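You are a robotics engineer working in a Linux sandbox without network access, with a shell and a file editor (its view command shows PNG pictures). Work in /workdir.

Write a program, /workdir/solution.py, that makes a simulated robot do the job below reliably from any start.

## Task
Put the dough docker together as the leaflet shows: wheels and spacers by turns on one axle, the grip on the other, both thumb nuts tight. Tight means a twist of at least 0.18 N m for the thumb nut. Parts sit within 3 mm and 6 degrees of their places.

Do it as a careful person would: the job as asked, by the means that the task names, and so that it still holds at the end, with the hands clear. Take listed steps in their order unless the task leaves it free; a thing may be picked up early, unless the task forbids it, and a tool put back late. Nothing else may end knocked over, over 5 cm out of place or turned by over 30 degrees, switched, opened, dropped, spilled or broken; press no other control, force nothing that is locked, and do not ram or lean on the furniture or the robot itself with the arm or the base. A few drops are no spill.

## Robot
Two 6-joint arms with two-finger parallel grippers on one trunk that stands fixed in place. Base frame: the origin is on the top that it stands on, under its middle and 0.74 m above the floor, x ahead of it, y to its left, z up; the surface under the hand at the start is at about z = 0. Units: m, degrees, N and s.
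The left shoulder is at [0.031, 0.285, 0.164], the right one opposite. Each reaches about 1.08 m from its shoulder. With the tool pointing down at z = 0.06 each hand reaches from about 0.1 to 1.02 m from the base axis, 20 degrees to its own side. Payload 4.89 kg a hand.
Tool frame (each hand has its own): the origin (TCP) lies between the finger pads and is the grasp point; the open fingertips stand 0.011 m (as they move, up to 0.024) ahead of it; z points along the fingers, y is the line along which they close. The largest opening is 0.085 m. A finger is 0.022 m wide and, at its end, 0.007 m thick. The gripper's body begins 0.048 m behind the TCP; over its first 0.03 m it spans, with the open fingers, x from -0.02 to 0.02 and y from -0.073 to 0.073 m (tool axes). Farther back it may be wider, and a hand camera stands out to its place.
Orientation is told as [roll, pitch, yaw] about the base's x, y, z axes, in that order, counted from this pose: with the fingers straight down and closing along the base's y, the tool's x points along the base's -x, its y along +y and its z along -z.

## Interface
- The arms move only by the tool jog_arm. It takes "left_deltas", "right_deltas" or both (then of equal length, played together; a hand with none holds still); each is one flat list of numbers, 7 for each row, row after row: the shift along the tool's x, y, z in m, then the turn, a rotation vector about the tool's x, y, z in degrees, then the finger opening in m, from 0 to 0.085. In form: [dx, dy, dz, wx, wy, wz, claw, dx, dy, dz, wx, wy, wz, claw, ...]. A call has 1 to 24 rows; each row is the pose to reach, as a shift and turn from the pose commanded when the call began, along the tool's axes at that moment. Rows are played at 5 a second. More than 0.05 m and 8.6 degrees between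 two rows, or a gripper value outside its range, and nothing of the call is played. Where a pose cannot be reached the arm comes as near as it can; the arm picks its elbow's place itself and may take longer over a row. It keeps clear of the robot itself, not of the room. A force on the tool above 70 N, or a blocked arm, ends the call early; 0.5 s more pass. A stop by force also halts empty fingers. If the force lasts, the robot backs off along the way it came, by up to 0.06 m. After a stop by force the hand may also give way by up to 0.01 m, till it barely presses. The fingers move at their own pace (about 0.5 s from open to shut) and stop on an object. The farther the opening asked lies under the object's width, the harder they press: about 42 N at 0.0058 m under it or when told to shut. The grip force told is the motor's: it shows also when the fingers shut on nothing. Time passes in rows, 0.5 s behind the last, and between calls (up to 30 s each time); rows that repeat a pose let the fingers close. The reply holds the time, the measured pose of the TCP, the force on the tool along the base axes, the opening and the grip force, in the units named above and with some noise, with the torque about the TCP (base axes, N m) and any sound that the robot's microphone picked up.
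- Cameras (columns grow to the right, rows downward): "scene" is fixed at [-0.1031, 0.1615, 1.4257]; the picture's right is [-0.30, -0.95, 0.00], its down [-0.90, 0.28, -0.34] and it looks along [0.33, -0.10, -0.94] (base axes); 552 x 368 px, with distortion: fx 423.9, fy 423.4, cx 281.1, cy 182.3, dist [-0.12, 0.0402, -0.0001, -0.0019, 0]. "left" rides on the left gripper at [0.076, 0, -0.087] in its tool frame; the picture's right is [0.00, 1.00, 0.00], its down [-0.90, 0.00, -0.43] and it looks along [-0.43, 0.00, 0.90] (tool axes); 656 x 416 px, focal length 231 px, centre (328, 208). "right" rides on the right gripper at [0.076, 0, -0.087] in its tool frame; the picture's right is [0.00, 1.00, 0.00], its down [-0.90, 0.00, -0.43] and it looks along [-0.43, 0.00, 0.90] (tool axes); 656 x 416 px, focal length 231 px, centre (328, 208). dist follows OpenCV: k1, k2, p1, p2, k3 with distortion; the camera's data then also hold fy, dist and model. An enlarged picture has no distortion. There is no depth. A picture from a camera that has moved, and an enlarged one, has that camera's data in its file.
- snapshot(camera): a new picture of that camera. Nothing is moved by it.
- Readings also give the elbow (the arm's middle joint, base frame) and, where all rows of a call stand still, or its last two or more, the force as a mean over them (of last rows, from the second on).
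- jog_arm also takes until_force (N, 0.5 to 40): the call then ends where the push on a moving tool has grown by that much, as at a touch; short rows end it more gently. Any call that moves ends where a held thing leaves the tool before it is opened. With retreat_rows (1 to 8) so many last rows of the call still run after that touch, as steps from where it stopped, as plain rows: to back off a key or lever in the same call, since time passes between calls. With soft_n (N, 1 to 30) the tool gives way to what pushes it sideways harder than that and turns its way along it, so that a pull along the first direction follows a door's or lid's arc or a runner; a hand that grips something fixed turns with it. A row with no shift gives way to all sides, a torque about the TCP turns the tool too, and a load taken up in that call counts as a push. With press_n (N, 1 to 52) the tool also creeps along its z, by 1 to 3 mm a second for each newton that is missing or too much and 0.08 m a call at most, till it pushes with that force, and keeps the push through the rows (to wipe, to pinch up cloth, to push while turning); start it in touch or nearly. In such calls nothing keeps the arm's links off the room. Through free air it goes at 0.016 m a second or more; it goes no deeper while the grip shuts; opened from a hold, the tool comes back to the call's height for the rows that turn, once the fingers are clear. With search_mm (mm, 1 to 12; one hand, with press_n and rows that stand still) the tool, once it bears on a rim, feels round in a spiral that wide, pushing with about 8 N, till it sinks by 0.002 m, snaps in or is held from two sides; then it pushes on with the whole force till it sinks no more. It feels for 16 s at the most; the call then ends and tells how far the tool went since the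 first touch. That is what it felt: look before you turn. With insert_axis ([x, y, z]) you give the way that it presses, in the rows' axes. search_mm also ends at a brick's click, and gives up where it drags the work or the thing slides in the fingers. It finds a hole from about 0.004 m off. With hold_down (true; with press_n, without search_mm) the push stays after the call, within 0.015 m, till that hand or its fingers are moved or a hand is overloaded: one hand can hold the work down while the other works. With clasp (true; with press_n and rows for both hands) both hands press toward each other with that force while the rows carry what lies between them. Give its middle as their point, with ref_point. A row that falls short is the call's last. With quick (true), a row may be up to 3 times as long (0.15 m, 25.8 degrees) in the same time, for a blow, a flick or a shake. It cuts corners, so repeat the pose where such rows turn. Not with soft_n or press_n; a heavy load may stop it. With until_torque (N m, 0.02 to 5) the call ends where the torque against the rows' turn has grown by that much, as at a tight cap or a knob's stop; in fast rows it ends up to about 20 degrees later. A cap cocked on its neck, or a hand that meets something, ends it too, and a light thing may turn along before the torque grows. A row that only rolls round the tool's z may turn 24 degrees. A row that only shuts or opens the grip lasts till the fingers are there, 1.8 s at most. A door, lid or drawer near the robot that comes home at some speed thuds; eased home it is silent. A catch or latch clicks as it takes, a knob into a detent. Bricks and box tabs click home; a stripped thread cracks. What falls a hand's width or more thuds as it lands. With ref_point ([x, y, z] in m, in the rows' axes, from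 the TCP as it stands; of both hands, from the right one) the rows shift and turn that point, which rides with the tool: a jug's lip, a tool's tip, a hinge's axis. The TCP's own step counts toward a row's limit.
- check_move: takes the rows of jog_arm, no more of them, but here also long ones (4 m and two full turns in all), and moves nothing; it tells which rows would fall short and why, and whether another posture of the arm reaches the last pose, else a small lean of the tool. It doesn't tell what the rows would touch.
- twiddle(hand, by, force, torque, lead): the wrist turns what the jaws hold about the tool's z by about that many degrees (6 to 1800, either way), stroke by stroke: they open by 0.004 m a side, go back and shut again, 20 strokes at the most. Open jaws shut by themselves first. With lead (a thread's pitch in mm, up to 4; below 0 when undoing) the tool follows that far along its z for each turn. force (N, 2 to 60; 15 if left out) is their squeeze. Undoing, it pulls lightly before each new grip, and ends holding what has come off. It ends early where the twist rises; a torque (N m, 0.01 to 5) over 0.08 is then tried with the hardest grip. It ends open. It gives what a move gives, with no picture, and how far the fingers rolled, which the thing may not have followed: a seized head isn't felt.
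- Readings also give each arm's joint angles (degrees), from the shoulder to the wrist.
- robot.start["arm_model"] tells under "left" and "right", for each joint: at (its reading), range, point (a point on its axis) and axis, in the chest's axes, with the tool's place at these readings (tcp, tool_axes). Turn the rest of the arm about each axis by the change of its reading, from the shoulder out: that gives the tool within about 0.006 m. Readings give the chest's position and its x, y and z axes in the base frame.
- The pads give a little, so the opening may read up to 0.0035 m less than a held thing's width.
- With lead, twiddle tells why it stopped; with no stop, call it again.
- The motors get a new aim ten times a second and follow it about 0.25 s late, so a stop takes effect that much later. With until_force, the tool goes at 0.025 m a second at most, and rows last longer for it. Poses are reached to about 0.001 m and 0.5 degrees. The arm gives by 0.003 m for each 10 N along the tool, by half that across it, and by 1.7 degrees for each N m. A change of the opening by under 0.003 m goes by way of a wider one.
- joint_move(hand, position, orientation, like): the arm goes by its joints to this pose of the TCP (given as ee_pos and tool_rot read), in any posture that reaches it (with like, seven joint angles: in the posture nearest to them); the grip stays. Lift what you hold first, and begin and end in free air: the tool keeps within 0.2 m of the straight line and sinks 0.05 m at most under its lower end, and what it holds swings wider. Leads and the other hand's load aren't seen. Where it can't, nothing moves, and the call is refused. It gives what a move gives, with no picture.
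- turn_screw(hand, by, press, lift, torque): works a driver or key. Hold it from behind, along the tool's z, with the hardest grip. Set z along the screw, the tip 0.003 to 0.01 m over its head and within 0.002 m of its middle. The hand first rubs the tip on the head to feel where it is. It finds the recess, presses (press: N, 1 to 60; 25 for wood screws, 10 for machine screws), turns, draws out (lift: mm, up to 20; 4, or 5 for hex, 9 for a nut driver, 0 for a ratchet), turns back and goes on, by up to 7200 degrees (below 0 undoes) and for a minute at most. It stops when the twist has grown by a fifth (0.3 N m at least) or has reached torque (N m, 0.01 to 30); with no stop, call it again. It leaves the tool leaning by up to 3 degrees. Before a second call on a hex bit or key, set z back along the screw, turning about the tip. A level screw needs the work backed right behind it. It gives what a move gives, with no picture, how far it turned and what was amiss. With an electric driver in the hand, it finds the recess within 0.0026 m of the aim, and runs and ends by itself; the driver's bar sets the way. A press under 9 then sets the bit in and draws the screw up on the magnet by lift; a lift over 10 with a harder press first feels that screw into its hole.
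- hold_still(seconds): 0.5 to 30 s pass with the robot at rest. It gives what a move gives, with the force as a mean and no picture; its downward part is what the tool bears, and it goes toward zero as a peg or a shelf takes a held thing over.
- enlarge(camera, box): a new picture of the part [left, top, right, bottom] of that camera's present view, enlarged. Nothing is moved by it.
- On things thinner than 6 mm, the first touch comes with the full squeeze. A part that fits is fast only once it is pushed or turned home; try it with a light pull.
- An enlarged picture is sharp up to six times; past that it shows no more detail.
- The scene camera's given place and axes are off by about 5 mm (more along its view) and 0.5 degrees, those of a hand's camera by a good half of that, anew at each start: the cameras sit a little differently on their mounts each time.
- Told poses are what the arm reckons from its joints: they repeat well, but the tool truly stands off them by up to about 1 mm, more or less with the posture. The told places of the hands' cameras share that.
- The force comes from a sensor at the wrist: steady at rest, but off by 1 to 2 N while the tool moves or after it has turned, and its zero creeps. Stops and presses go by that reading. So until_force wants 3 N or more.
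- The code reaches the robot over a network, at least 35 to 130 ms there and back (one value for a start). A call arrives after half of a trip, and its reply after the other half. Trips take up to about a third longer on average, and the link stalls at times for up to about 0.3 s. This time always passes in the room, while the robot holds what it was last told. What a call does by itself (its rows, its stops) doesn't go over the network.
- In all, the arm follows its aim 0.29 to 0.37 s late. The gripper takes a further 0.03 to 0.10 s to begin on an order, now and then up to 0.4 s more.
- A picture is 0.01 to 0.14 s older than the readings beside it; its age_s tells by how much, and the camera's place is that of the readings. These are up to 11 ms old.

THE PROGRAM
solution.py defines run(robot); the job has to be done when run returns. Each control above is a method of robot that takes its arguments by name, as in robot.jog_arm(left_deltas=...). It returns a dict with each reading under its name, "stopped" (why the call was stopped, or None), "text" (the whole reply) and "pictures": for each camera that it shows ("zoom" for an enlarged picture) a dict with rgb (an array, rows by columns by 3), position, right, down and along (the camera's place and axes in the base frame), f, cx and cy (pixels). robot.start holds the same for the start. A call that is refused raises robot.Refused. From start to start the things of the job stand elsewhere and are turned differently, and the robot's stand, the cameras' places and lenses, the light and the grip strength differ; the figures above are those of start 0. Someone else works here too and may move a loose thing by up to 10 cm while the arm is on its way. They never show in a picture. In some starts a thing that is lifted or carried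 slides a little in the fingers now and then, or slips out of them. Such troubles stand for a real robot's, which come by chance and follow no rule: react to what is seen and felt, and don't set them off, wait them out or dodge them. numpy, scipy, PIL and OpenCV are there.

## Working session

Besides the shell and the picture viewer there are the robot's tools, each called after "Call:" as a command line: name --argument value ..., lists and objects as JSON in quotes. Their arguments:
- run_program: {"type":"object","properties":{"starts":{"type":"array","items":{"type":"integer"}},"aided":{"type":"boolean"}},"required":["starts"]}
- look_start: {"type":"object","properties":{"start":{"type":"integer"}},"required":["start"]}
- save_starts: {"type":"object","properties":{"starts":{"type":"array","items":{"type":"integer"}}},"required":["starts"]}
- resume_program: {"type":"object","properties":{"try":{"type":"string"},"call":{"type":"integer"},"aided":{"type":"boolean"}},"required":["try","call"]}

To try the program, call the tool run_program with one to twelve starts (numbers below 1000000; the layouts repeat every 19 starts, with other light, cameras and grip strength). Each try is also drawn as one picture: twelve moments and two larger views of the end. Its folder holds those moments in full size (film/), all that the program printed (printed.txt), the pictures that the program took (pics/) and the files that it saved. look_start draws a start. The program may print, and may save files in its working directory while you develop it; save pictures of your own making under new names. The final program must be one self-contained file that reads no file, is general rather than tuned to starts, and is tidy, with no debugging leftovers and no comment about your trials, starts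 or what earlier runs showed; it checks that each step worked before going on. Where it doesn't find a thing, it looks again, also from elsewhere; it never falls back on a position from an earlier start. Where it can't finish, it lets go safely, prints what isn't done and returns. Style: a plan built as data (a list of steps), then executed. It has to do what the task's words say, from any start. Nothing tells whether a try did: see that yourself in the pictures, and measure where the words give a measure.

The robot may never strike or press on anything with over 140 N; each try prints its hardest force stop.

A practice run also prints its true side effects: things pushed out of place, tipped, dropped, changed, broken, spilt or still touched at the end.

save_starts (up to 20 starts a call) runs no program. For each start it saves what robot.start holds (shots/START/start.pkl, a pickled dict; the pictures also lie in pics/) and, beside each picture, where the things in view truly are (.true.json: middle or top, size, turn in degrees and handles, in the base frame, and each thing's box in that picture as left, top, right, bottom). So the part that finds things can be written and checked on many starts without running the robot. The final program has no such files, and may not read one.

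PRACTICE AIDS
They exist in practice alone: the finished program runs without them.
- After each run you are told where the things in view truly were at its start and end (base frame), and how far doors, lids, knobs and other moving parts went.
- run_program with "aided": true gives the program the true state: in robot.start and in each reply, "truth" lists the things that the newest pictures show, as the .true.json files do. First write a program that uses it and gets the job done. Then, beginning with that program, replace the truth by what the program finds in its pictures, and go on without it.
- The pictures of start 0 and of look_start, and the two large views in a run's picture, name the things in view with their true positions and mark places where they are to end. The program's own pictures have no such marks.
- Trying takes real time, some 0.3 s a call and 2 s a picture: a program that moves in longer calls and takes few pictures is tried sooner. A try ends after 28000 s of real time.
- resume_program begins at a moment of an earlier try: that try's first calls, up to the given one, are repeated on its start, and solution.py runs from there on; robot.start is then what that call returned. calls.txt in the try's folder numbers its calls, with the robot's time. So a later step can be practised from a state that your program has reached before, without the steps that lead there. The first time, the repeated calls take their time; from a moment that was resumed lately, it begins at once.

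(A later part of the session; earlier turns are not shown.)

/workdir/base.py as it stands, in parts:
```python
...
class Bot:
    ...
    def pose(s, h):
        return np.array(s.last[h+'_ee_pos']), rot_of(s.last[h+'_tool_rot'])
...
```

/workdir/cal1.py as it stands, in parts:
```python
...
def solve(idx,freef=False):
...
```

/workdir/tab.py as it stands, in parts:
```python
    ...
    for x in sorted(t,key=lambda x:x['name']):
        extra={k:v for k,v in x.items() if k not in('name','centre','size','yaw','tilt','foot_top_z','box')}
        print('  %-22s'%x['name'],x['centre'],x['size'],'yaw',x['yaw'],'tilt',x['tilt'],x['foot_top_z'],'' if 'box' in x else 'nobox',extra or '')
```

```bash
cd /workdir; cat > chk.py <<'E'
from base import *
import json
np.set_printoptions(suppress=True,linewidth=150)
for s in range(19):
    st=pickle.load(open(f'shots/{s}/start.pkl','rb'))
    o=[]
    for h in('left','right'):
        m=st['arm_model'][h];P=np.array(m['point']);o+= [*P[0], np.linalg.norm(P[4]-P[3]),np.linalg.norm(P[5]-P[4]),np.linalg.norm(np.array(m['tcp'])-P[6])]
    if s<6 or s>15: print(s,np.round(o,4),st['chest position'],m['range'][0],m['range'][4])
d='runs/003_start0/pics/'
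sift=cv2.SIFT_create(enable_precise_upscale=True)
def load(n):
    j=json.load(open(d+n+'.json'));g=cv2.imread(d+n+'.png',0);return j,g
j0,g0=load('002_left')
for n in('004_zoom','005_zoom','006_zoom','007_zoom'):
    j,g=load(n); z=j['f']/j0['f']
    for off in (0,.5):
        A=np.array([[z,0,z*(off-j0['cx'])+j['cx']-off],[0,z,z*(off-j0['cy'])+j['cy']-off]])
        w=cv2.warpAffine(g0.astype('f4'),A,(656,416),flags=cv2.INTER_CUBIC|0)
        sh,_=cv2.phaseCorrelate(w,cv2.GaussianBlur(g.astype('f4'),(0,0),1.5),cv2.createHanningWindow((656,416),cv2.CV_32F))
        print(n,off,np.round(sh,2),end=' | ')
    print()
E
python3 chk.py
```

```text
0 [ 0.06    0.42    0.      0.392   0.1269  0.142   0.06   -0.42    0.      0.392   0.127   0.142 ] [-0.0001, -0.0, 0.1639] [-170.0, 170.0] [-66.0, 273.0]
1 [ 0.06    0.42    0.      0.392   0.1269  0.142   0.06   -0.42    0.      0.392   0.127   0.1421] [0.0001, 0.0, 0.164] [-170.0, 170.0] [-66.0, 273.0]
2 [ 0.06    0.42    0.      0.3921  0.127   0.142   0.06   -0.42    0.      0.392   0.127   0.142 ] [0.0, -0.0003, 0.164] [-170.0, 170.0] [-66.0, 273.0]
3 [ 0.06    0.42    0.      0.392   0.127   0.1421  0.06   -0.42    0.      0.392   0.127   0.1421] [-0.0001, -0.0, 0.1639] [-170.0, 170.0] [-66.0, 273.0]
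4 [ 0.06    0.42    0.      0.3921  0.1269  0.142   0.06   -0.42    0.      0.392   0.1271  0.142 ] [-0.0, 0.0, 0.1641] [-170.0, 170.0] [-66.0, 273.0]
5 [ 0.06    0.42    0.      0.392   0.127   0.1421  0.06   -0.42    0.      0.392   0.1269  0.1421] [-0.0002, -0.0, 0.1642] [-170.0, 170.0] [-66.0, 273.0]
16 [ 0.06    0.42    0.      0.392   0.127   0.142   0.06   -0.42    0.      0.3919  0.1269  0.142 ] [0.0, -0.0001, 0.164] [-170.0, 170.0] [-66.0, 273.0]
17 [ 0.06    0.42    0.      0.3919  0.127   0.1421  0.06   -0.42    0.      0.392   0.127   0.1421] [0.0, -0.0002, 0.164] [-170.0, 170.0] [-66.0, 273.0]
18 [ 0.06    0.42    0.      0.392   0.127   0.142   0.06   -0.42    0.      0.392   0.1269  0.1421] [0.0001, 0.0001, 0.164] [-170.0, 170.0] [-66.0, 273.0]
004_zoom 0 [1.51 1.73] | 004_zoom 0.5 [0.5  0.57] | 
005_zoom 0 [1.65 1.76] | 005_zoom 0.5 [0.64 0.8 ] | 
006_zoom 0 [1.43 1.73] | 006_zoom 0.5 [0.44 0.77] | 
007_zoom 0 [1.97 2.01] | 007_zoom 0.5 [0.69 0.99] | 
```

```bash
cd /workdir; cat > rect.py <<'E'
from base import *
np.set_printoptions(suppress=True,linewidth=150)
S=pickle.load(open('runs/004_start0/views.pkl','rb'))
Cn=Rot.from_euler('zxy',[90,0,-25.46],degrees=True).as_matrix()
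def cam(v):
    pic=v['pic'];C=Rot.from_matrix(np.array([pic['right'],pic['down'],pic['along']]).T).as_matrix()
    off=np.array([.0006,.0008,-.0024]) if v['hand']=='left' else np.zeros(3)
    return v['pose'][0]+C@Cn.T@(np.array([.0762,0,-.087])+off), C
def bp(i,u,w,z):
    v=S[i];c,C=cam(v);p=v['pic'];d=C@np.array([(u+.5-p['cx'])/p['f'],(w+.5-p['cy'])/p['f'],1]);return c+d*(z-c[2])/d[2]
def tri(obs):
    A=np.zeros((3,3));b=np.zeros(3)
    for i,u,w in obs:
        c,C=cam(S[i]);d=bp(i,u,w,0)-c;d/=np.linalg.norm(d);M=np.eye(3)-np.outer(d,d);A+=M;b+=M@c
    return np.linalg.solve(A,b)
D=lambda i,a,b,z:round(1000*np.linalg.norm(bp(i,*a,z)-bp(i,*b,z)),2)
print('wheel ctr',tri([(13,324,220),(14,321,225),(15,320,224)]))
print('hub',D(13,(222,220),(426,220),.028),'cham',D(13,(287,220),(361,220),.028),'bore',D(13,(295,220),(352,220),.0265),'tips',D(13,(173,221),(477,194),.02))
T=tri([(16,330,259),(18,326,243),(19,322,211),(21,545,249)]);print('tip',T)
print('shoulder',tri([(16,331,181),(18,326,166),(19,323,170)]))
print('top',D(16,(311,259),(350,259),.125),'stud',D(16,(303,240),(359,240),.123),'axle',D(16,(290,181),(374,181),.107),'shoulder top',D(16,(297,183),(366,183),.108))
print('tips',D(21,(545,249),(88,155),.125))
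print('plate holes',D(22,(161,217),(500,217),.029),'len',D(22,(89,214),(575,214),.029),'w',D(22,(330,147),(330,281),.029),'hole',D(22,(149,217),(173,217),.029),'round end',D(22,(89,214),(161,217),.029),'sq end',D(22,(572,217),(500,217),.029),'rails',D(22,(161,217),(240,130),.024),D(22,(240,125),(278,125),.024),D(22,(240,125),(385,125),.024))
print('spacer',D(25,(236,233),(435,233),.0245),D(25,(274,233),(397,233),.025),D(25,(288,233),(383,233),.0235))
print('nut',D(23,(93,243),(262,243),.028),D(23,(156,245),(199,245),.028))
print('grip',D(28,(217,215),(463,215),.0145),D(28,(284,215),(396,215),.0145),D(28,(296,222),(386,222),.0145))
E
python3 rect.py
```

```text
wheel ctr [0.34567912 0.17799626 0.02694448]
hub 37.91 cham 13.75 bore 10.7 tips 59.54
tip [0.25946835 0.07610128 0.12583281]
shoulder [0.25938653 0.07621111 0.10914795]
top 4.08 stud 5.91 axle 9.79 shoulder top 7.99
tips 96.5
plate holes 98.41 len 140.75 w 41.28 hole 6.97 round end 20.78 sq end 20.88 rails 36.26 10.61 40.48
spacer 22.5 13.86 10.81
nut 26.63 6.78
grip 30.64 13.95 11.22
```

```bash
mkdir -p /workdir/src; cd /workdir; cat > src/a_kin.py <<'E'
import itertools
from dataclasses import dataclass, field, replace

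import cv2
import numpy as np
from scipy import ndimage
from scipy.optimize import least_squares
from scipy.spatial.transform import Rotation as Rot

MM = 0.001
HANDS = ("left", "right")
OTHER = {"left": "right", "right": "left"}
SIDE = {"left": 1.0, "right": -1.0}
UP = np.array([0.0, 0.0, 1.0])
DOWN = np.diag([-1.0, 1.0, -1.0])  # the tool's axes with the fingers straight down


# ---------------------------------------------------------------- geometry

def unit(v):
    return v / np.maximum(np.linalg.norm(v, axis=-1, keepdims=True), 1e-12)


def turn(axis, degrees):
    return Rot.from_rotvec(np.asarray(axis) * np.radians(degrees)).as_matrix()


def heading(degrees):
    return np.array([np.cos(np.radians(degrees)), np.sin(np.radians(degrees)), 0.0])


def bearing(v):
    return float(np.degrees(np.arctan2(v[1], v[0])))


def angle(a, b):
    return float(np.degrees(np.arccos(np.clip(unit(a) @ unit(b), -1, 1))))


def wrap(degrees, period=360.0):
    return (degrees + period / 2) % period - period / 2


def swing(a, b):
    """The smallest rotation that takes direction a to direction b."""
    return turn(unit(np.cross(a, b)), angle(a, b))


def at_height(p, z):
    return np.array([p[0], p[1], z])


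def tool_down(yaw, lean=0.0):
    """Fingers down, the camera behind them as seen along yaw; lean > 0 lifts the camera."""
    return turn(UP, yaw) @ turn([0, 1, 0], lean) @ DOWN


@dataclass
class Pose:
    p: np.ndarray
    R: np.ndarray

    def __matmul__(self, other):
        return Pose(self.p + self.R @ other.p, self.R @ other.R)

    def inverse(self):
        return Pose(-self.R.T @ self.p, self.R.T)

    def out(self, points):
        return self.p + np.asarray(points) @ self.R.T

    def into(self, points):
        return (np.asarray(points) - self.p) @ self.R

    def shifted(self, by):
        return Pose(self.p + by, self.R)

    def toward(self, other, share):
        spin = Rot.from_matrix(self.R.T @ other.R).as_rotvec()
        return Pose(self.p + share * (other.p - self.p), self.R @ Rot.from_rotvec(share * spin).as_matrix())

    def gap(self, other):
        """Distance and angle to another pose."""
        return np.linalg.norm(other.p - self.p), np.degrees(Rot.from_matrix(self.R.T @ other.R).magnitude())


# ---------------------------------------------------------------- the arms

ARM_BASE = {hand: np.array([0.06, 0.42 * SIDE[hand], 0.164]) for hand in HANDS}
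UPPER_ARM, FOREARM, WRIST_SIDE, WRIST_LINK, WRIST_TO_TCP = 0.425, 0.392, 0.134, 0.1, 0.242
JOINT_LOW = np.array([-165, -90, 12, -60, 20, -168])
JOINT_HIGH = np.array([165, 105, 160, 268, 160, 168])
CAMERA_MOUNT = Pose(np.array([0.0762, 0, -0.087]), Rot.from_euler("zxy", [90, 0, -25.46], degrees=True).as_matrix())


def arm_plane(hand, base_angle):
    """The directions ahead and inward of an arm at this angle of its first joint."""
    return heading(-SIDE[hand] * base_angle), heading(-SIDE[hand] * (base_angle + 90))


def arm_points(hand, q):
    """Elbow, wrist joints and the tool's pose for six joint angles."""
    ahead, inward = arm_plane(hand, q[0])
    slope = np.radians([q[1], q[1] + q[2], q[1] + q[2] + 90 - q[3]])
    upper, fore, link = np.outer(np.sin(slope), ahead) + np.outer(np.cos(slope), UP)
    elbow = ARM_BASE[hand] + UPPER_ARM * upper
    wrist = elbow + FOREARM * fore
    centre = wrist + WRIST_SIDE * inward + WRIST_LINK * link
    bend, roll = np.radians(q[4]), np.radians(q[5])
    z = np.cos(bend) * inward + np.sin(bend) * SIDE[hand] * np.cross(link, inward)
    x = -np.cos(roll) * link + np.sin(roll) * SIDE[hand] * np.cross(z, link)
    return elbow, wrist, centre, Pose(centre + WRIST_TO_TCP * z, np.column_stack([x, np.cross(z, x), z]))


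def forward(hand, q):
    return arm_points(hand, q)[3]


def joints_for(hand, pose, slack=0.0):
    """Joint angles for a pose of the tool (elbow up), or None where it is out of range."""
    x, z = pose.R[:, 0], pose.R[:, 2]
    centre = pose.p - WRIST_TO_TCP * z - ARM_BASE[hand]
    radius = np.hypot(*centre[:2])
    if radius < WRIST_SIDE + 0.015:
        return None
    base_angle = wrap(-SIDE[hand] * bearing(centre) - np.degrees(np.arcsin(WRIST_SIDE / radius)))
    ahead, inward = arm_plane(hand, base_angle)
    link = SIDE[hand] * unit(np.cross(inward, z))
    wrist = centre - WRIST_LINK * link
    u, v = wrist @ ahead, wrist[2]
    cosine = (u * u + v * v - UPPER_ARM ** 2 - FOREARM ** 2) / (2 * UPPER_ARM * FOREARM)
    if abs(cosine) > 1:
        return None
    elbow = np.arccos(cosine)
    shoulder = np.arctan2(u, v) - np.arctan2(FOREARM * np.sin(elbow), UPPER_ARM + FOREARM * np.cos(elbow))
    pitch = shoulder + elbow + np.arctan2(link[2], link @ ahead)
    roll = np.arctan2(SIDE[hand] * x @ np.cross(z, link), -x @ link)
    q = np.r_[base_angle, np.degrees([shoulder, elbow, pitch, np.arccos(z @ inward), roll])]
    return q if np.all(q >= JOINT_LOW - slack) and np.all(q <= JOINT_HIGH + slack) else None
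E
cat > t_kin.py <<'E'
import sys,pickle; sys.path.insert(0,'src')
from a_kin import *
np.set_printoptions(suppress=True,linewidth=150,precision=2)
S=pickle.load(open('runs/004_start0/views.pkl','rb'))
for s in S[::3]:
    P=Pose(*s['pose']); q=joints_for(s['hand'],P); 
    print(s['hand'],q-np.delete(s['q'],2),forward(s['hand'],q).gap(P), (forward(s['hand'],np.delete(s['q'],2)).p-P.p)*1000)
E
python3 t_kin.py
```

```text
left [ 0.01 -0.05 -0.    0.14  0.04  0.01] (np.float64(1.5515838457795457e-16), np.float64(8.013506939534339e-15)) [-0.52  0.12 -0.68]
left [ 0.02  0.04  0.08  0.07 -0.03 -0.08] (np.float64(1.716587549445839e-16), np.float64(1.611177199943456e-14)) [0.24 0.2  0.85]
left [-0.01  0.03  0.02 -0.06 -0.06 -0.08] (np.float64(1.821377042022605e-16), np.float64(2.2396294254185817e-14)) [ 0.31 -0.02  0.66]
left [ 0.04  0.03  0.06  0.01 -0.03 -0.04] (np.float64(2.665835984225005e-16), np.float64(1.2007294757585176e-14)) [0.57 0.27 0.71]
left [-0.1  -0.07  0.03 -0.06 -0.02  0.  ] (np.float64(6.206335383118183e-17), np.float64(3.3105731172534213e-15)) [ 0.18 -0.41  0.03]
left [ 0.03 -0.04  0.11  0.12  0.04  0.03] (np.float64(7.376145397762941e-17), np.float64(1.540049962196207e-14)) [ 0.51 -0.08  0.28]
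left [-0.06 -0.01  0.   -0.02 -0.04 -0.06] (np.float64(1.3877787807814457e-17), np.float64(9.722868472341897e-15)) [-0.18 -0.14 -0.03]
left [-0.04  0.02 -0.02  0.    0.    0.06] (np.float64(1.7388818282700985e-16), np.float64(2.1155207261907282e-14)) [-0.38 -0.1   0.01]
right [-0.02  0.01  0.07  0.08  0.   -0.12] (np.float64(2.0770370905276122e-16), np.float64(6.11680697350183e-15)) [0.22 0.21 0.38]
right [ 0.01 -0.02  0.04  0.1   0.02  0.01] (np.float64(2.0816681711721685e-16), np.float64(1.356539647762877e-14)) [-0.06  0.04  0.01]
```

```bash
cd /workdir; cat > src/x_dev.py <<'E'
import pickle
class Dev:
    def __init__(s, robot):
        s.r = robot; s.last = robot.start; s.claw = {h: 0.085 for h in HANDS}; s.S = []
        s.off = {}
        for h in HANDS:
            s.off[h] = robot.start['pictures'][h]['position'] - s.pose(h).out(CAMERA_MOUNT.p) if h in robot.start.get('pictures',{}) else np.zeros(3)
    def pose(s, h):
        return Pose(np.array(s.last[h+'_ee_pos']), Rot.from_euler('xyz', s.last[h+'_tool_rot'], degrees=True).as_matrix() @ DOWN)
    def play(s, h, poses, claw=None, **kw):
        if claw is not None: s.claw[h] = claw
        for k in range(0, len(poses), 24):
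            here = s.pose(h) if k == 0 else poses[k-1]
            rows = []
            for P in poses[k:k+24]:
                d = here.inverse() @ P
                rows += [*d.p, *Rot.from_matrix(d.R).as_rotvec(degrees=True), s.claw[h]]
            s.last = s.r.jog_arm(**{h+'_deltas': [float(x) for x in rows]}, **kw)
            if s.last['stopped']:
                print('  stopped:', s.last['stopped']); break
        return s.last
    def line(s, h, P, step=0.03, claw=None, hold=1, **kw):
        a = s.pose(h); d, w = a.gap(P); n = int(max(1, np.ceil(d/step), np.ceil(w/8)))
        return s.play(h, [a.toward(P, k/n) for k in range(1, n+1)] + [P]*hold, claw, **kw)
    def go(s, h, P, claw=None):
        q0, q1 = joints_for(h, s.pose(h), 10), joints_for(h, P)
        assert q1 is not None, 'unreachable'
        n = 1
        while True:
            poses = [forward(h, q0 + (q1-q0)*k/n) for k in range(n+1)]
            g = np.array([a.gap(b) for a, b in zip(poses, poses[1:])])
            if g[:,0].max() < .04 and g[:,1].max() < 8: break
            n += 1
        return s.play(h, poses[1:] + [P, P], claw)
    def grip(s, h, w):
        return s.play(h, [s.pose(h)], w)
    def shoot(s, h, tag, point=None, zoom=1, **info):
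        if zoom == 1:
            r = s.r.snapshot(camera=h); pic = r['pictures'][h]
        else:
            v = (s.pose(h) @ CAMERA_MOUNT).into(point); u = 328 + 231.3*v[0]/v[2]; w = 208 + 231.3*v[1]/v[2]
            hw, hh = 328/zoom, 208/zoom
            u = np.clip(u, hw, 656-hw); w = np.clip(w, hh, 416-hh)
            r = s.r.enlarge(camera=h, box=[int(round(x)) for x in (u-hw, w-hh, u+hw, w+hh)]); pic = r['pictures']['zoom']
        P = s.pose(h)
        s.S.append(dict(tag=tag, hand=h, pic=pic, pose=(P.p, P.R), opening=s.last[h+'_opening'], truth=r.get('truth'), **info))
        return r
    def say(s, h, tag):
        l = s.last
        print(tag, 't', l['clock'], l[h+'_ee_pos'], l[h+'_tool_rot'], 'F', l[h+'_ft_force'], 'T', l[h+'_ft_torque'], 'open', l[h+'_opening'], l[h+'_grasp_force'], {k: v for k, v in l.items() if not k.startswith(('left_', 'right_', 'chest', 'left joints', 'right joints')) and k not in ('text', 'truth', 'pictures', 'clock') and v is not None})
    def save(s): pickle.dump(s.S, open('views.pkl', 'wb'))
E
cat > exp1.py <<'E'
def run(robot):
    b = Dev(robot)
    V = lambda *a: np.array(a, float)
    b.go('left', Pose(V(.33,.16,.33), tool_down(0)))
    b.go('right', Pose(V(.33,-.12,.33), tool_down(0)))
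    b.go('right', Pose(V(.33,-.12,.33), tool_down(90,-50))); b.shoot('right','hand')
    b.go('left', Pose(V(.33,.16,.33), tool_down(90)), 0.03); b.shoot('right','hand')
    b.go('left', Pose(V(.40,.45,.35), tool_down(0)))
    b.go('right', Pose(V(.2,-.15,.25), tool_down(130,-30))); b.shoot('right','post')
    b.go('right', Pose(V(.22,-.05,.25), tool_down(130,0)))
    b.go('right', Pose(V(.22,-.05,.25), tool_down(170,-30))); b.shoot('right','post')
    b.save()
E
cat src/a_kin.py src/x_dev.py exp1.py > solution.py
cat > show.py <<'E'
import pickle,cv2,numpy as np,sys
def M(S,idx,out,cols=3,scale=1,rot=False):
    ims=[]
    for i in idx:
        im=S[i]['pic']['rgb'][:,:,::-1].copy()
        im=cv2.resize(im,(int(656*scale),int(416*scale)),interpolation=cv2.INTER_AREA)
        if rot: im=cv2.rotate(im,cv2.ROTATE_180)
        cv2.putText(im,f"{i} {S[i]['tag']}",(5,15),0,.5,(0,255,255)); ims.append(im)
    while len(ims)%cols: ims.append(ims[0]*0)
    cv2.imwrite(out,np.vstack([np.hstack(ims[k:k+cols]) for k in range(0,len(ims),cols)]))
if __name__=='__main__':
    S=pickle.load(open(sys.argv[1]+'/views.pkl','rb'))
    idx=eval(sys.argv[4]) if len(sys.argv)>4 else range(len(S))
    M(S,idx,'tmp/m1.png',int(sys.argv[2]),float(sys.argv[3]),len(sys.argv)>5)
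E
```

```text
(no output)
```

Call:
run_program --starts '[7]'

```text
start 7: the program ran to its end; ended at 23 s after 12 calls; force stops 0; side effects: none; picture: runs/005_start7/film.png
truly, at the start (base frame, m): docker frame middle [0.198, 0.032, 0.063], turned 59.0 degrees; spiked wheel middle [0.207, 0.247, 0.02], turned -120.0 degrees; spacer middle [0.07, -0.03, 0.007], turned -22.0 degrees; spiked wheel middle [0.158, 0.159, 0.016], turned -99.0 degrees; spacer middle [0.07, -0.186, 0.007], turned -123.0 degrees; spiked wheel middle [0.384, 0.281, 0.02], turned -151.0 degrees; spacer middle [0.133, -0.212, 0.007], turned -128.0 degrees; spiked wheel middle [0.337, 0.163, 0.02], turned -110.0 degrees; wooden grip middle [0.334, -0.372, 0.014], turned -171.0 degrees; side plate middle [0.382, -0.179, 0.027], turned -87.0 degrees; thumb nut middle [0.261, -0.138, 0.02], turned -73.0 degrees; thumb nut middle [0.251, -0.195, 0.02], turned 41.0 degrees; dough docker leaflet middle [0.555, 0.03, 0.133], turned -90.0 degrees; drying board middle [0.298, -0.198, 0.019], turned -87.0 degrees; drying board middle [0.302, 0.243, 0.006], turned -97.0 degrees; rack foot middle [0.595, 0.45, 0.013], turned -90.0 degrees
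truly, at the end (base frame, m): docker frame middle [0.198, 0.032, 0.063], turned 59.0 degrees; spiked wheel middle [0.207, 0.247, 0.02], turned -120.0 degrees; spacer middle [0.07, -0.03, 0.007], turned -22.0 degrees; spiked wheel middle [0.158, 0.159, 0.016], turned -99.0 degrees; spacer middle [0.07, -0.186, 0.007], turned -123.0 degrees; spiked wheel middle [0.384, 0.281, 0.02], turned -151.0 degrees; spacer middle [0.133, -0.212, 0.007], turned -128.0 degrees; spiked wheel middle [0.337, 0.163, 0.02], turned -110.0 degrees; wooden grip middle [0.334, -0.372, 0.014], turned -171.0 degrees; side plate middle [0.382, -0.179, 0.027], turned -87.0 degrees; thumb nut middle [0.261, -0.138, 0.02], turned -73.0 degrees; thumb nut middle [0.251, -0.195, 0.02], turned 41.0 degrees; drying board middle [0.298, -0.198, 0.019], turned -87.0 degrees; dough docker leaflet middle [0.555, 0.03, 0.133], turned -90.0 degrees; rack foot middle [0.595, 0.45, 0.013], turned -90.0 degrees; drying board middle [0.302, 0.243, 0.006], turned -97.0 degrees
```

```bash
cd /workdir; python3 show.py runs/005_start7 2 1 'range(4)' rot
```

```text
(no output)
```

View /workdir/tmp/m1.png

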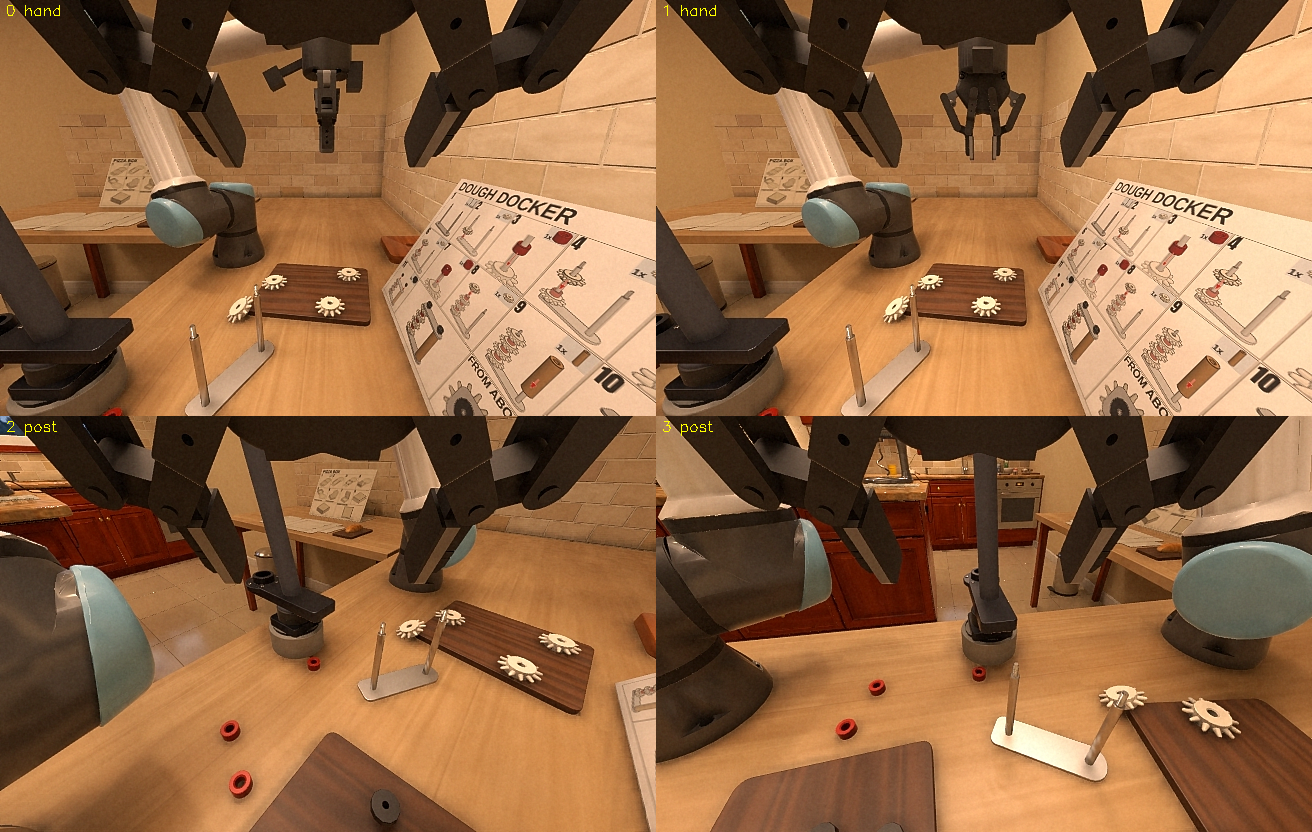

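```bash
cd /workdir; cat > t_post.py <<'E'
import sys,pickle; sys.path.insert(0,'src')
from a_kin import *
S=pickle.load(open('runs/005_start7/views.pkl','rb'))
st=pickle.load(open('shots/3/start.pkl','rb'))
def proj(v,X):
    p=v['pic'];C=np.array([p['right'],p['down'],p['along']]).T;c=(np.array(X)-p['position'])@C
    return np.c_[c[:,0]/c[:,2]*p['f']+p['cx'],c[:,1]/c[:,2]*p['f']+p['cy']]
def crop(v,ctr,half,Z,curves):
    u,w=proj(v,[ctr])[0];x0,y0=int(u-half),int(w-half)
    A=np.array([[Z,0,-Z*(x0-.5)-.5],[0,Z,-Z*(y0-.5)-.5]],float)
    im=cv2.warpAffine(cv2.convertScaleAbs(v['pic']['rgb'][:,:,::-1],alpha=1.5),A,(2*half*Z,)*2,flags=cv2.INTER_CUBIC)
    for c in curves: cv2.polylines(im,[np.int32((proj(v,c)-[x0,y0])*Z)],False,(0,255,0),1)
    return cv2.rotate(im,cv2.ROTATE_180)
t=np.linspace(0,2*np.pi,40)
circ=lambda c,r:np.c_[c[0]+r*np.cos(t),c[1]+r*np.sin(t),c[2]+0*t]
post=[circ([0,0,0],.05),circ([0,0,.035],.05),np.array([[-.05,-.025,.1],[.085,-.025,.1],[.085,.025,.1],[-.05,.025,.1]]),np.array([[.02,0,.1],[.02,0,.5]])]
ims=[crop(S[i],[0,0,.12],75,3,post) for i in (0,2,3)]
for i in (0,1):
    T=Pose(np.array([.33,.16,.33]),tool_down(90*i))
    g=[T.out([[x,0,-.16],[x,0,.02]]) for x in (-.05,0,.05,.1)]+[T.out([[-.05,0,z],[.1,0,z]]) for z in (0,-.05,-.1)] if i==0 else [T.out([[0,x,-.16],[0,x,.02]]) for x in (-.05,0,.05)]+[T.out([[0,-.07,z],[0,.07,z]]) for z in (0,-.05,-.1)]
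    ims.append(crop(S[i],T.out([.01,0,-.05]),75,3,g))
ims.append(ims[0]*0)
cv2.imwrite('tmp/m1.png',np.vstack([np.hstack(ims[:3]),np.hstack(ims[3:])]))
E
python3 t_post.py
```

```text
(no output)
```

View /workdir/tmp/m1.png

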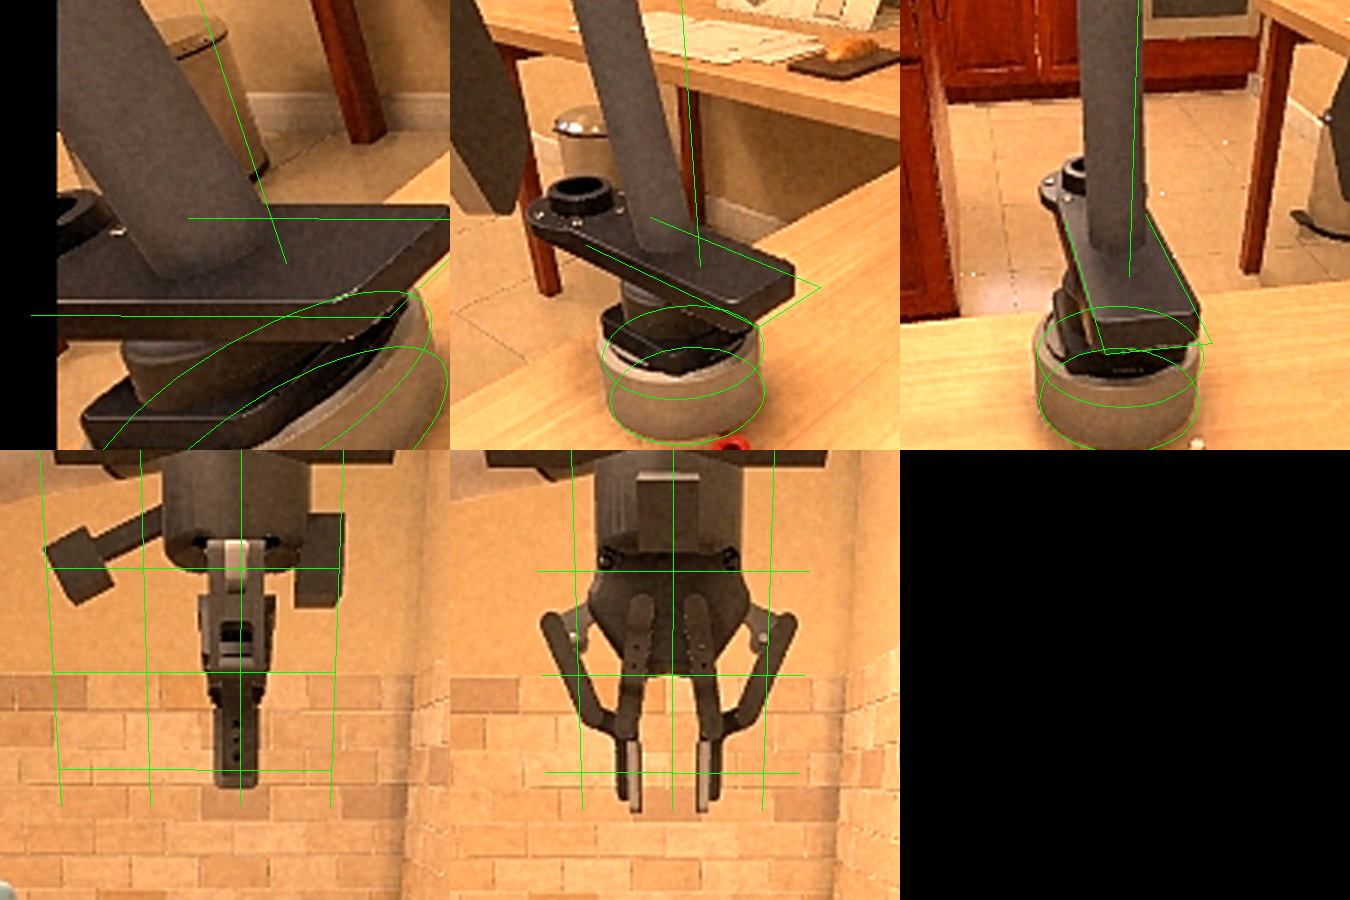

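```bash
cd /workdir; cat > exp2.py <<'E'
def tip(o): return 0.024 - 0.05715*(1-np.sqrt(1-(o/2/0.05715-0.1)**2))
def run(robot):
    b = Dev(robot)
    V = lambda *a: np.array(a, float)
    def truth(name, T=None):
        T = T or robot.snapshot(camera='scene')['truth']
        return [t for t in T if t['name'] == name]
    T0 = robot.start['truth']
    print(type(T0))
    PARK = {h: Pose(V(.42, .42*SIDE[h], .33), tool_down(0)) for h in HANDS}
    for h in HANDS:
        b.line(h, b.pose(h).shifted(V(-.1,0,0.02))); b.go(h, PARK[h])
    def settle(h, P):
        for _ in range(2):
            b.line(h, P, hold=2)
        print('   settle', np.round((b.pose(h).p-P.p)*1000,2), round(b.pose(h).gap(P)[1],2))
    def axles():
        f = truth('docker frame')[0]; print('   frame', f['centre'], f['yaw'], f['tilt'])
        c = at_height(f['centre'], 0); return c - .048*heading(f['yaw']), c + .048*heading(f['yaw']), f['yaw']
    def pick(h, t, yaw, width, tipz, op):
        c = V(*t['centre']); R = tool_down(yaw); z = tipz + tip(width)
        b.go(h, Pose(at_height(c, .24), R), op)
        b.line(h, Pose(at_height(c, z+.03), R)); settle(h, Pose(at_height(c, z), R))
        b.grip(h, 0); b.say(h, 'gripped '+t['name'])
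        b.line(h, Pose(at_height(c, .27 if 'grip' in t['name'] else .2), R)); b.say(h, 'lifted')
        b.shoot(h, 'held '+t['name'], b.pose(h).out([0,0,.015]), 1.8 if 'plate' in t['name'] else 3)
        return z - t['foot_top_z'][0]
    def put(h, A, yaw, drop, zend, op):
        R = tool_down(yaw)
        b.go(h, Pose(at_height(A, b.pose(h).p[2]), R))
        settle(h, Pose(at_height(A, .13+drop), R)); b.say(h, 'over')
        b.line(h, Pose(at_height(A, max(zend+drop-.003, .082)), R), step=.004, until_force=4); b.say(h, 'down')
        print('   bottom at', round(b.pose(h).p[2]-drop,4), 'want', zend)
        b.grip(h, op); b.say(h, 'released')
        b.line(h, Pose(at_height(A, .22), R))
    W = truth('spiked wheel', T0); Sp = truth('spacer', T0); z = .005
    for k in range(7):
        if k % 2 == 0:
            h = 'left'; t = W[k//2]
            d = pick(h, t, wrap(t['yaw']+15, 30), .057, t['foot_top_z'][0]+.002, .08); A, B, fy = axles()
            put(h, A, 0, d, z, .072); z += .016
        else:
            h = 'right'; t = Sp[k//2]
            d = pick(h, t, 0, .021, t['foot_top_z'][0]+.002, .04); A, B, fy = axles()
            put(h, A, 0, d, z, .032); z += .013
        b.line(h, Pose(A+V(.076,0,.19), tool_down(0))); b.shoot(h, 'stack', A+V(0,0,.1), 2.5)
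        b.go(h, PARK[h])
    h = 'right'; t = truth('wooden grip', T0)[0]
    d = pick(h, t, 0, .029, t['foot_top_z'][1]-.022, .05); A, B, fy = axles(); put(h, B, 0, d, .005, .045)
    t = truth('side plate', T0)[0]
    d = pick(h, t, t['yaw'], .04, t['foot_top_z'][0]-.003, .056); A, B, fy = axles(); put(h, (A+B)/2, fy, d, .108, .052)
    b.line(h, Pose((A+B)/2+V(.076,0,.19), tool_down(0))); b.shoot(h, 'plate on', (A+B)/2+V(0,0,.11), 2)
    b.save()
E
cat src/a_kin.py src/x_dev.py exp2.py > solution.py
```

```text
(no output)
```

Call:
run_program --starts '[12]' --aided true

```text
start 12: the program ran to its end; ended at 273 s after 155 calls; force stops 0; side effects: none; picture: runs/006_start12/film.png
truly, at the start (base frame, m): docker frame middle [0.256, -0.031, 0.063], turned 93.0 degrees; spiked wheel middle [0.268, 0.284, 0.02], turned 144.0 degrees; spacer middle [0.202, -0.181, 0.007], turned -135.0 degrees; spiked wheel middle [0.254, 0.1, 0.02], turned 136.0 degrees; spacer middle [0.233, -0.235, 0.019], turned 50.0 degrees; spiked wheel middle [0.427, 0.265, 0.02], turned 45.0 degrees; spacer middle [0.168, -0.176, 0.007], turned -69.0 degrees; spiked wheel middle [0.438, 0.098, 0.02], turned -128.0 degrees; wooden grip middle [0.3, -0.292, 0.064], turned 180.0 degrees; side plate middle [0.44, -0.215, 0.027], turned -90.0 degrees; thumb nut middle [0.401, -0.109, 0.008], turned -123.0 degrees; thumb nut middle [0.317, -0.229, 0.02], turned -149.0 degrees; dough docker leaflet middle [0.605, -0.02, 0.133], turned -90.0 degrees; drying board middle [0.353, 0.193, 0.006], turned -88.0 degrees; drying board middle [0.355, -0.23, 0.019], turned -90.0 degrees
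truly, at the end (base frame, m): docker frame middle [0.256, -0.03, 0.063], turned 93.0 degrees; spiked wheel middle [0.259, -0.078, 0.013], turned 134.0 degrees; spiked wheel middle [0.259, -0.077, 0.042], turned 135.0 degrees; spiked wheel middle [0.259, -0.078, 0.071], turned 45.0 degrees; spiked wheel middle [0.259, -0.078, 0.1], turned -135.0 degrees; wooden grip middle [0.254, 0.019, 0.057], turned -180.0 degrees; side plate middle [0.256, -0.029, 0.112], turned 93.0 degrees; thumb nut middle [0.401, -0.109, 0.008], turned -123.0 degrees; thumb nut middle [0.317, -0.229, 0.02], turned -149.0 degrees; drying board middle [0.355, -0.23, 0.019], turned -90.0 degrees; dough docker leaflet middle [0.605, -0.02, 0.133], turned -90.0 degrees; drying board middle [0.353, 0.193, 0.006], turned -88.0 degrees; rack foot middle [0.645, 0.4, 0.013], turned -90.0 degrees
 settle [-0.3   0.    0.18] 0.1
gripped wooden grip t 222.5 [0.2999, -0.2921, 0.1166] [0.0, 0.0, 0.0] F [-0.3, -0.2, 2.4] T [0.12, 0.14, 0.0] open 0.0284 35.0 {}
lifted t 224.7 [0.2996, -0.2921, 0.2693] [0.0, -0.1, -0.1] F [-0.3, 0.2, -1.5] T [0.0, -0.04, -0.01] open 0.0284 34.8 {}
   frame [0.256, -0.031, 0.063] 93.0 0
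   settle [ 0.11 -0.13  0.58] 0.41
over t 231.1 [0.2536, 0.0168, 0.2349] [0.0, 0.1, 0.4] F [0.4, 0.2, -0.2] T [-0.01, 0.05, 0.0] open 0.0284 34.9 {}
  stopped: stopped in row 10 (right hand): the force on the tool changed by as much as was asked; the commanded pose now lies on the row's line, as far along as the tool got
down t 239.3 [0.2546, 0.0175, 0.1094] [0.1, -0.2, 0.1] F [-0.2, -0.1, -0.2] T [-0.01, -0.02, 0.0] open 0.0284 34.8 {'stopped': "stopped in row 10 (right hand): the force on the tool changed by as much as was asked; the commanded pose now lies on the row's line, as far along as the tool got", 'stopped in row 10 (right hand)': "the force on the tool changed by as much as was asked; the commanded pose now lies on the row's line, as far along as the tool got"}
   bottom at 0.0051 want 0.005
released t 240.4 [0.2546, 0.0175, 0.1094] [0.1, -0.2, 0.1] F [0.5, -0.1, -0.8] T [0.01, 0.05, 0.0] open 0.0446 0.1 {}
   settle [ 0.1  -0.1   0.21] 0.4
gripped side plate t 252.6 [0.4401, -0.2151, 0.0435] [-0.1, 0.4, -90.0] F [0.2, 0.2, -2.4] T [0.02, 0.04, -0.02] open 0.04 34.4 {}
lifted t 254.8 [0.4396, -0.215, 0.2] [0.0, -0.1, -90.0] F [0.3, 0.5, -3.1] T [-0.03, 0.04, -0.04] open 0.04 34.3 {}
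   frame [0.256, -0.03, 0.063] 93.0 0
   settle [0.1  0.2  0.11] 0.33
over t 264.3 [0.2561, -0.0298, 0.1493] [0.3, -0.1, 93.1] F [0.1, -0.5, 0.8] T [0.06, -0.02, 0.01] open 0.04 34.6 {}
  stopped: stopped in row 8 (right hand): the force on the tool changed by as much as was asked; the commanded pose now lies on the row's line, as far along as the tool got
down t 266.5 [0.2561, -0.0306, 0.1286] [-0.1, 0.3, 93.1] F [0.3, 0.5, 1.6] T [-0.11, 0.06, 0.0] open 0.04 34.1 {'stopped': "stopped in row 8 (right hand): the force on the tool changed by as much as was asked; the commanded pose now lies on the row's line, as far along as the tool got", 'stopped in row 8 (right hand)': "the force on the tool changed by as much as was asked; the commanded pose now lies on the row's line, as far along as the tool got"}
   bottom at 0.1094 want 0.108
released t 267.6 [0.2561, -0.0306, 0.1286] [-0.1, 0.2, 93.1] F [0.0, -0.2, 0.0] T [0.02, 0.0, 0.02] open 0.0518 0.0 {}
```

```bash
cd /workdir; sed -i "s/if k not in ('text', 'truth'/if k not in ('stopped','text', 'truth'/; s/'chest', 'left joints'/'stopped', 'chest', 'left joints'/; s/print('  stopped:', s.last\['stopped'\])/print('  stopped:', s.last['stopped'][:70])/" src/x_dev.py; grep -v -e settle -e "stopped:" runs/006_start12/printed.txt | cut -c1-135 | head -52; tail -3 runs/006_start12/calls.txt; python3 show.py runs/006_start12 4 0.6 '[0,1,2,3,4,5,12,13,14,15,16]'
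```

```text
<class 'list'>
gripped spiked wheel t 17.9 [0.2685, 0.2839, 0.0333] [0.1, 0.0, 8.9] F [0.0, 0.2, -0.7] T [-0.03, 0.01, -0.01] open 0.0572 34.8 {}
lifted t 20.0 [0.2674, 0.284, 0.1996] [0.1, 0.0, 8.9] F [-0.1, 0.2, -1.1] T [-0.03, 0.0, -0.03] open 0.0572 34.2 {}
   frame [0.256, -0.031, 0.063] 93.0 0
over t 27.0 [0.2586, -0.079, 0.1512] [-0.1, 0.0, 0.2] F [-0.2, -0.2, -0.3] T [0.03, -0.03, 0.0] open 0.0572 34.7 {}
down t 31.6 [0.2588, -0.0791, 0.0818] [-0.1, 0.0, 0.2] F [-0.1, 0.5, 0.2] T [-0.06, -0.02, 0.01] open 0.0572 34.8 {}
   bottom at 0.0605 want 0.005
released t 32.7 [0.2588, -0.0792, 0.0817] [0.2, -0.1, -0.2] F [0.0, 0.0, -0.1] T [0.03, 0.0, 0.02] open 0.072 0.1 {}
gripped spacer t 50.4 [0.2026, -0.1812, 0.0258] [-0.1, 0.0, -0.1] F [0.2, 0.5, 0.0] T [-0.07, 0.03, 0.0] open 0.0216 34.8 {}
lifted t 52.5 [0.2017, -0.1807, 0.1999] [-0.1, 0.0, -0.1] F [0.2, -0.1, -0.6] T [0.01, 0.02, -0.02] open 0.0216 34.4 {}
   frame [0.256, -0.031, 0.063] 93.0 0
over t 57.5 [0.2594, -0.079, 0.1557] [0.2, 0.0, 0.3] F [0.1, 0.1, 0.2] T [-0.03, 0.01, 0.0] open 0.0216 35.2 {}
down t 59.7 [0.2589, -0.0792, 0.1332] [0.2, 0.0, 0.3] F [0.4, -0.4, 0.1] T [0.0, -0.01, 0.0] open 0.0216 34.9 {'stopped': "stopped in r
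   bottom at 0.1074 want 0.021
released t 60.8 [0.2589, -0.0791, 0.1333] [0.2, 0.0, 0.3] F [0.1, -0.3, -0.7] T [0.04, 0.02, 0.0] open 0.0317 0.1 {}
gripped spiked wheel t 77.4 [0.2535, 0.1001, 0.0336] [-0.1, 0.0, 1.4] F [0.1, 0.4, -0.2] T [-0.05, 0.0, 0.01] open 0.0576 34.9 {}
lifted t 79.5 [0.254, 0.0994, 0.2001] [0.3, 0.1, 0.9] F [0.1, 0.8, -0.9] T [-0.1, 0.01, -0.01] open 0.0576 35.1 {}
   frame [0.256, -0.031, 0.063] 93.0 0
over t 84.7 [0.2588, -0.0792, 0.1507] [0.3, 0.1, 0.4] F [0.4, 0.3, -0.3] T [-0.04, 0.05, 0.0] open 0.0576 34.6 {}
down t 89.3 [0.2584, -0.0788, 0.0823] [-0.3, -0.2, -0.2] F [0.0, -0.3, 0.0] T [0.05, -0.01, 0.03] open 0.0576 34.5 {}
   bottom at 0.061 want 0.034
released t 90.4 [0.2584, -0.0788, 0.0823] [-0.3, -0.2, -0.2] F [-0.2, -0.3, 0.2] T [0.05, -0.05, 0.02] open 0.072 0.0 {}
gripped spacer t 107.7 [0.2323, -0.2347, 0.0376] [0.0, 0.0, -0.1] F [0.1, -0.4, 0.2] T [0.06, 0.01, 0.01] open 0.0216 34.7 {}
lifted t 109.8 [0.2332, -0.2354, 0.2] [0.0, 0.0, -0.1] F [0.2, 0.0, -0.8] T [0.0, 0.03, -0.02] open 0.0216 34.8 {}
   frame [0.256, -0.031, 0.063] 93.0 0
over t 115.0 [0.2585, -0.0787, 0.1559] [0.1, 0.2, 0.3] F [0.0, -0.4, 0.0] T [0.04, -0.01, 0.0] open 0.0216 34.2 {}
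down t 117.2 [0.2581, -0.0792, 0.1327] [0.0, 0.3, 0.3] F [-0.1, -0.6, 0.7] T [-0.08, 0.05, 0.0] open 0.0216 34.3 {'stopped': "stopped i
   bottom at 0.1069 want 0.05
released t 118.4 [0.2584, -0.0781, 0.1325] [0.0, 0.3, 0.3] F [-0.5, 0.6, 0.3] T [-0.07, -0.06, 0.0] open 0.0317 0.0 {}
gripped spiked wheel t 134.1 [0.4269, 0.265, 0.0339] [0.2, 0.1, 0.1] F [-0.3, 0.1, -0.2] T [-0.01, -0.06, -0.01] open 0.0572 34.6 {}
lifted t 136.2 [0.4264, 0.2657, 0.2001] [-0.3, -0.1, 0.1] F [-0.2, -0.2, -0.5] T [0.02, -0.04, -0.01] open 0.0572 35.1 {}
   frame [0.256, -0.031, 0.063] 93.0 0
over t 142.8 [0.2585, -0.0794, 0.1516] [0.1, -0.2, 0.1] F [-0.4, -0.1, 0.2] T [0.0, -0.08, 0.03] open 0.0572 34.5 {}
down t 147.3 [0.2586, -0.0795, 0.0847] [-0.4, -0.1, 0.1] F [-0.3, 0.1, 0.4] T [0.03, 0.02, 0.0] open 0.0572 35.0 {'stopped': "stopped i
   bottom at 0.0634 want 0.063
released t 148.4 [0.2586, -0.0795, 0.0847] [-0.4, -0.1, 0.1] F [-0.1, 0.1, -0.5] T [-0.01, 0.02, 0.0] open 0.072 0.1 {}
gripped spacer t 166.5 [0.1683, -0.1758, 0.0255] [0.2, 0.2, 0.3] F [-0.6, 0.0, -0.4] T [0.01, -0.08, 0.01] open 0.0209 34.8 {}
lifted t 168.7 [0.1676, -0.1755, 0.1996] [-0.1, 0.0, -0.2] F [0.1, -0.4, -0.8] T [0.05, 0.0, -0.02] open 0.0209 34.5 {}
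   frame [0.256, -0.031, 0.063] 93.0 0
over t 173.7 [0.2584, -0.0794, 0.1555] [-0.1, 0.0, -0.2] F [-0.2, 0.1, -0.1] T [-0.02, -0.04, 0.0] open 0.0209 34.8 {}
down t 175.9 [0.2588, -0.079, 0.1308] [-0.1, 0.0, -0.2] F [0.5, -0.6, 0.1] T [-0.01, 0.0, -0.01] open 0.0209 35.0 {'stopped': "stopped 
   bottom at 0.105 want 0.079
released t 177.1 [0.2585, -0.0788, 0.1316] [-0.1, 0.0, -0.2] F [0.1, -0.2, -0.6] T [0.04, 0.03, -0.01] open 0.032 0.0 {}
gripped spiked wheel t 193.8 [0.4377, 0.0981, 0.0339] [0.1, 0.1, 6.8] F [-0.1, 0.1, -1.0] T [-0.04, 0.0, -0.01] open 0.0572 34.9 {}
lifted t 196.0 [0.4378, 0.0982, 0.1994] [0.0, 0.0, 7.3] F [0.1, 0.1, -1.5] T [0.01, 0.03, -0.03] open 0.0572 34.9 {}
   frame [0.256, -0.031, 0.063] 93.0 0
over t 201.5 [0.2581, -0.079, 0.1511] [0.4, 0.3, 0.4] F [0.6, -0.4, -0.7] T [0.07, 0.09, -0.01] open 0.0572 34.8 {}
down t 204.6 [0.2585, -0.079, 0.1133] [-0.3, -0.1, -0.2] F [-0.6, -0.2, 0.9] T [0.05, -0.07, -0.01] open 0.0572 34.5 {'stopped': "stopp
   bottom at 0.092 want 0.092
released t 205.8 [0.2585, -0.079, 0.1133] [-0.3, -0.1, -0.2] F [-0.8, 0.2, -0.1] T [-0.03, -0.12, 0.0] open 0.072 0.0 {}
gripped wooden grip t 222.5 [0.2999, -0.2921, 0.1166] [0.0, 0.0, 0.0] F [-0.3, -0.2, 2.4] T [0.12, 0.14, 0.0] open 0.0284 35.0 {}
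lifted t 224.7 [0.2996, -0.2921, 0.2693] [0.0, -0.1, -0.1] F [-0.3, 0.2, -1.5] T [0.0, -0.04, -0.01] open 0.0284 34.8 {}
153 269.4 s jog_arm
154 272.8 s jog_arm
155 272.8 s enlarge
```

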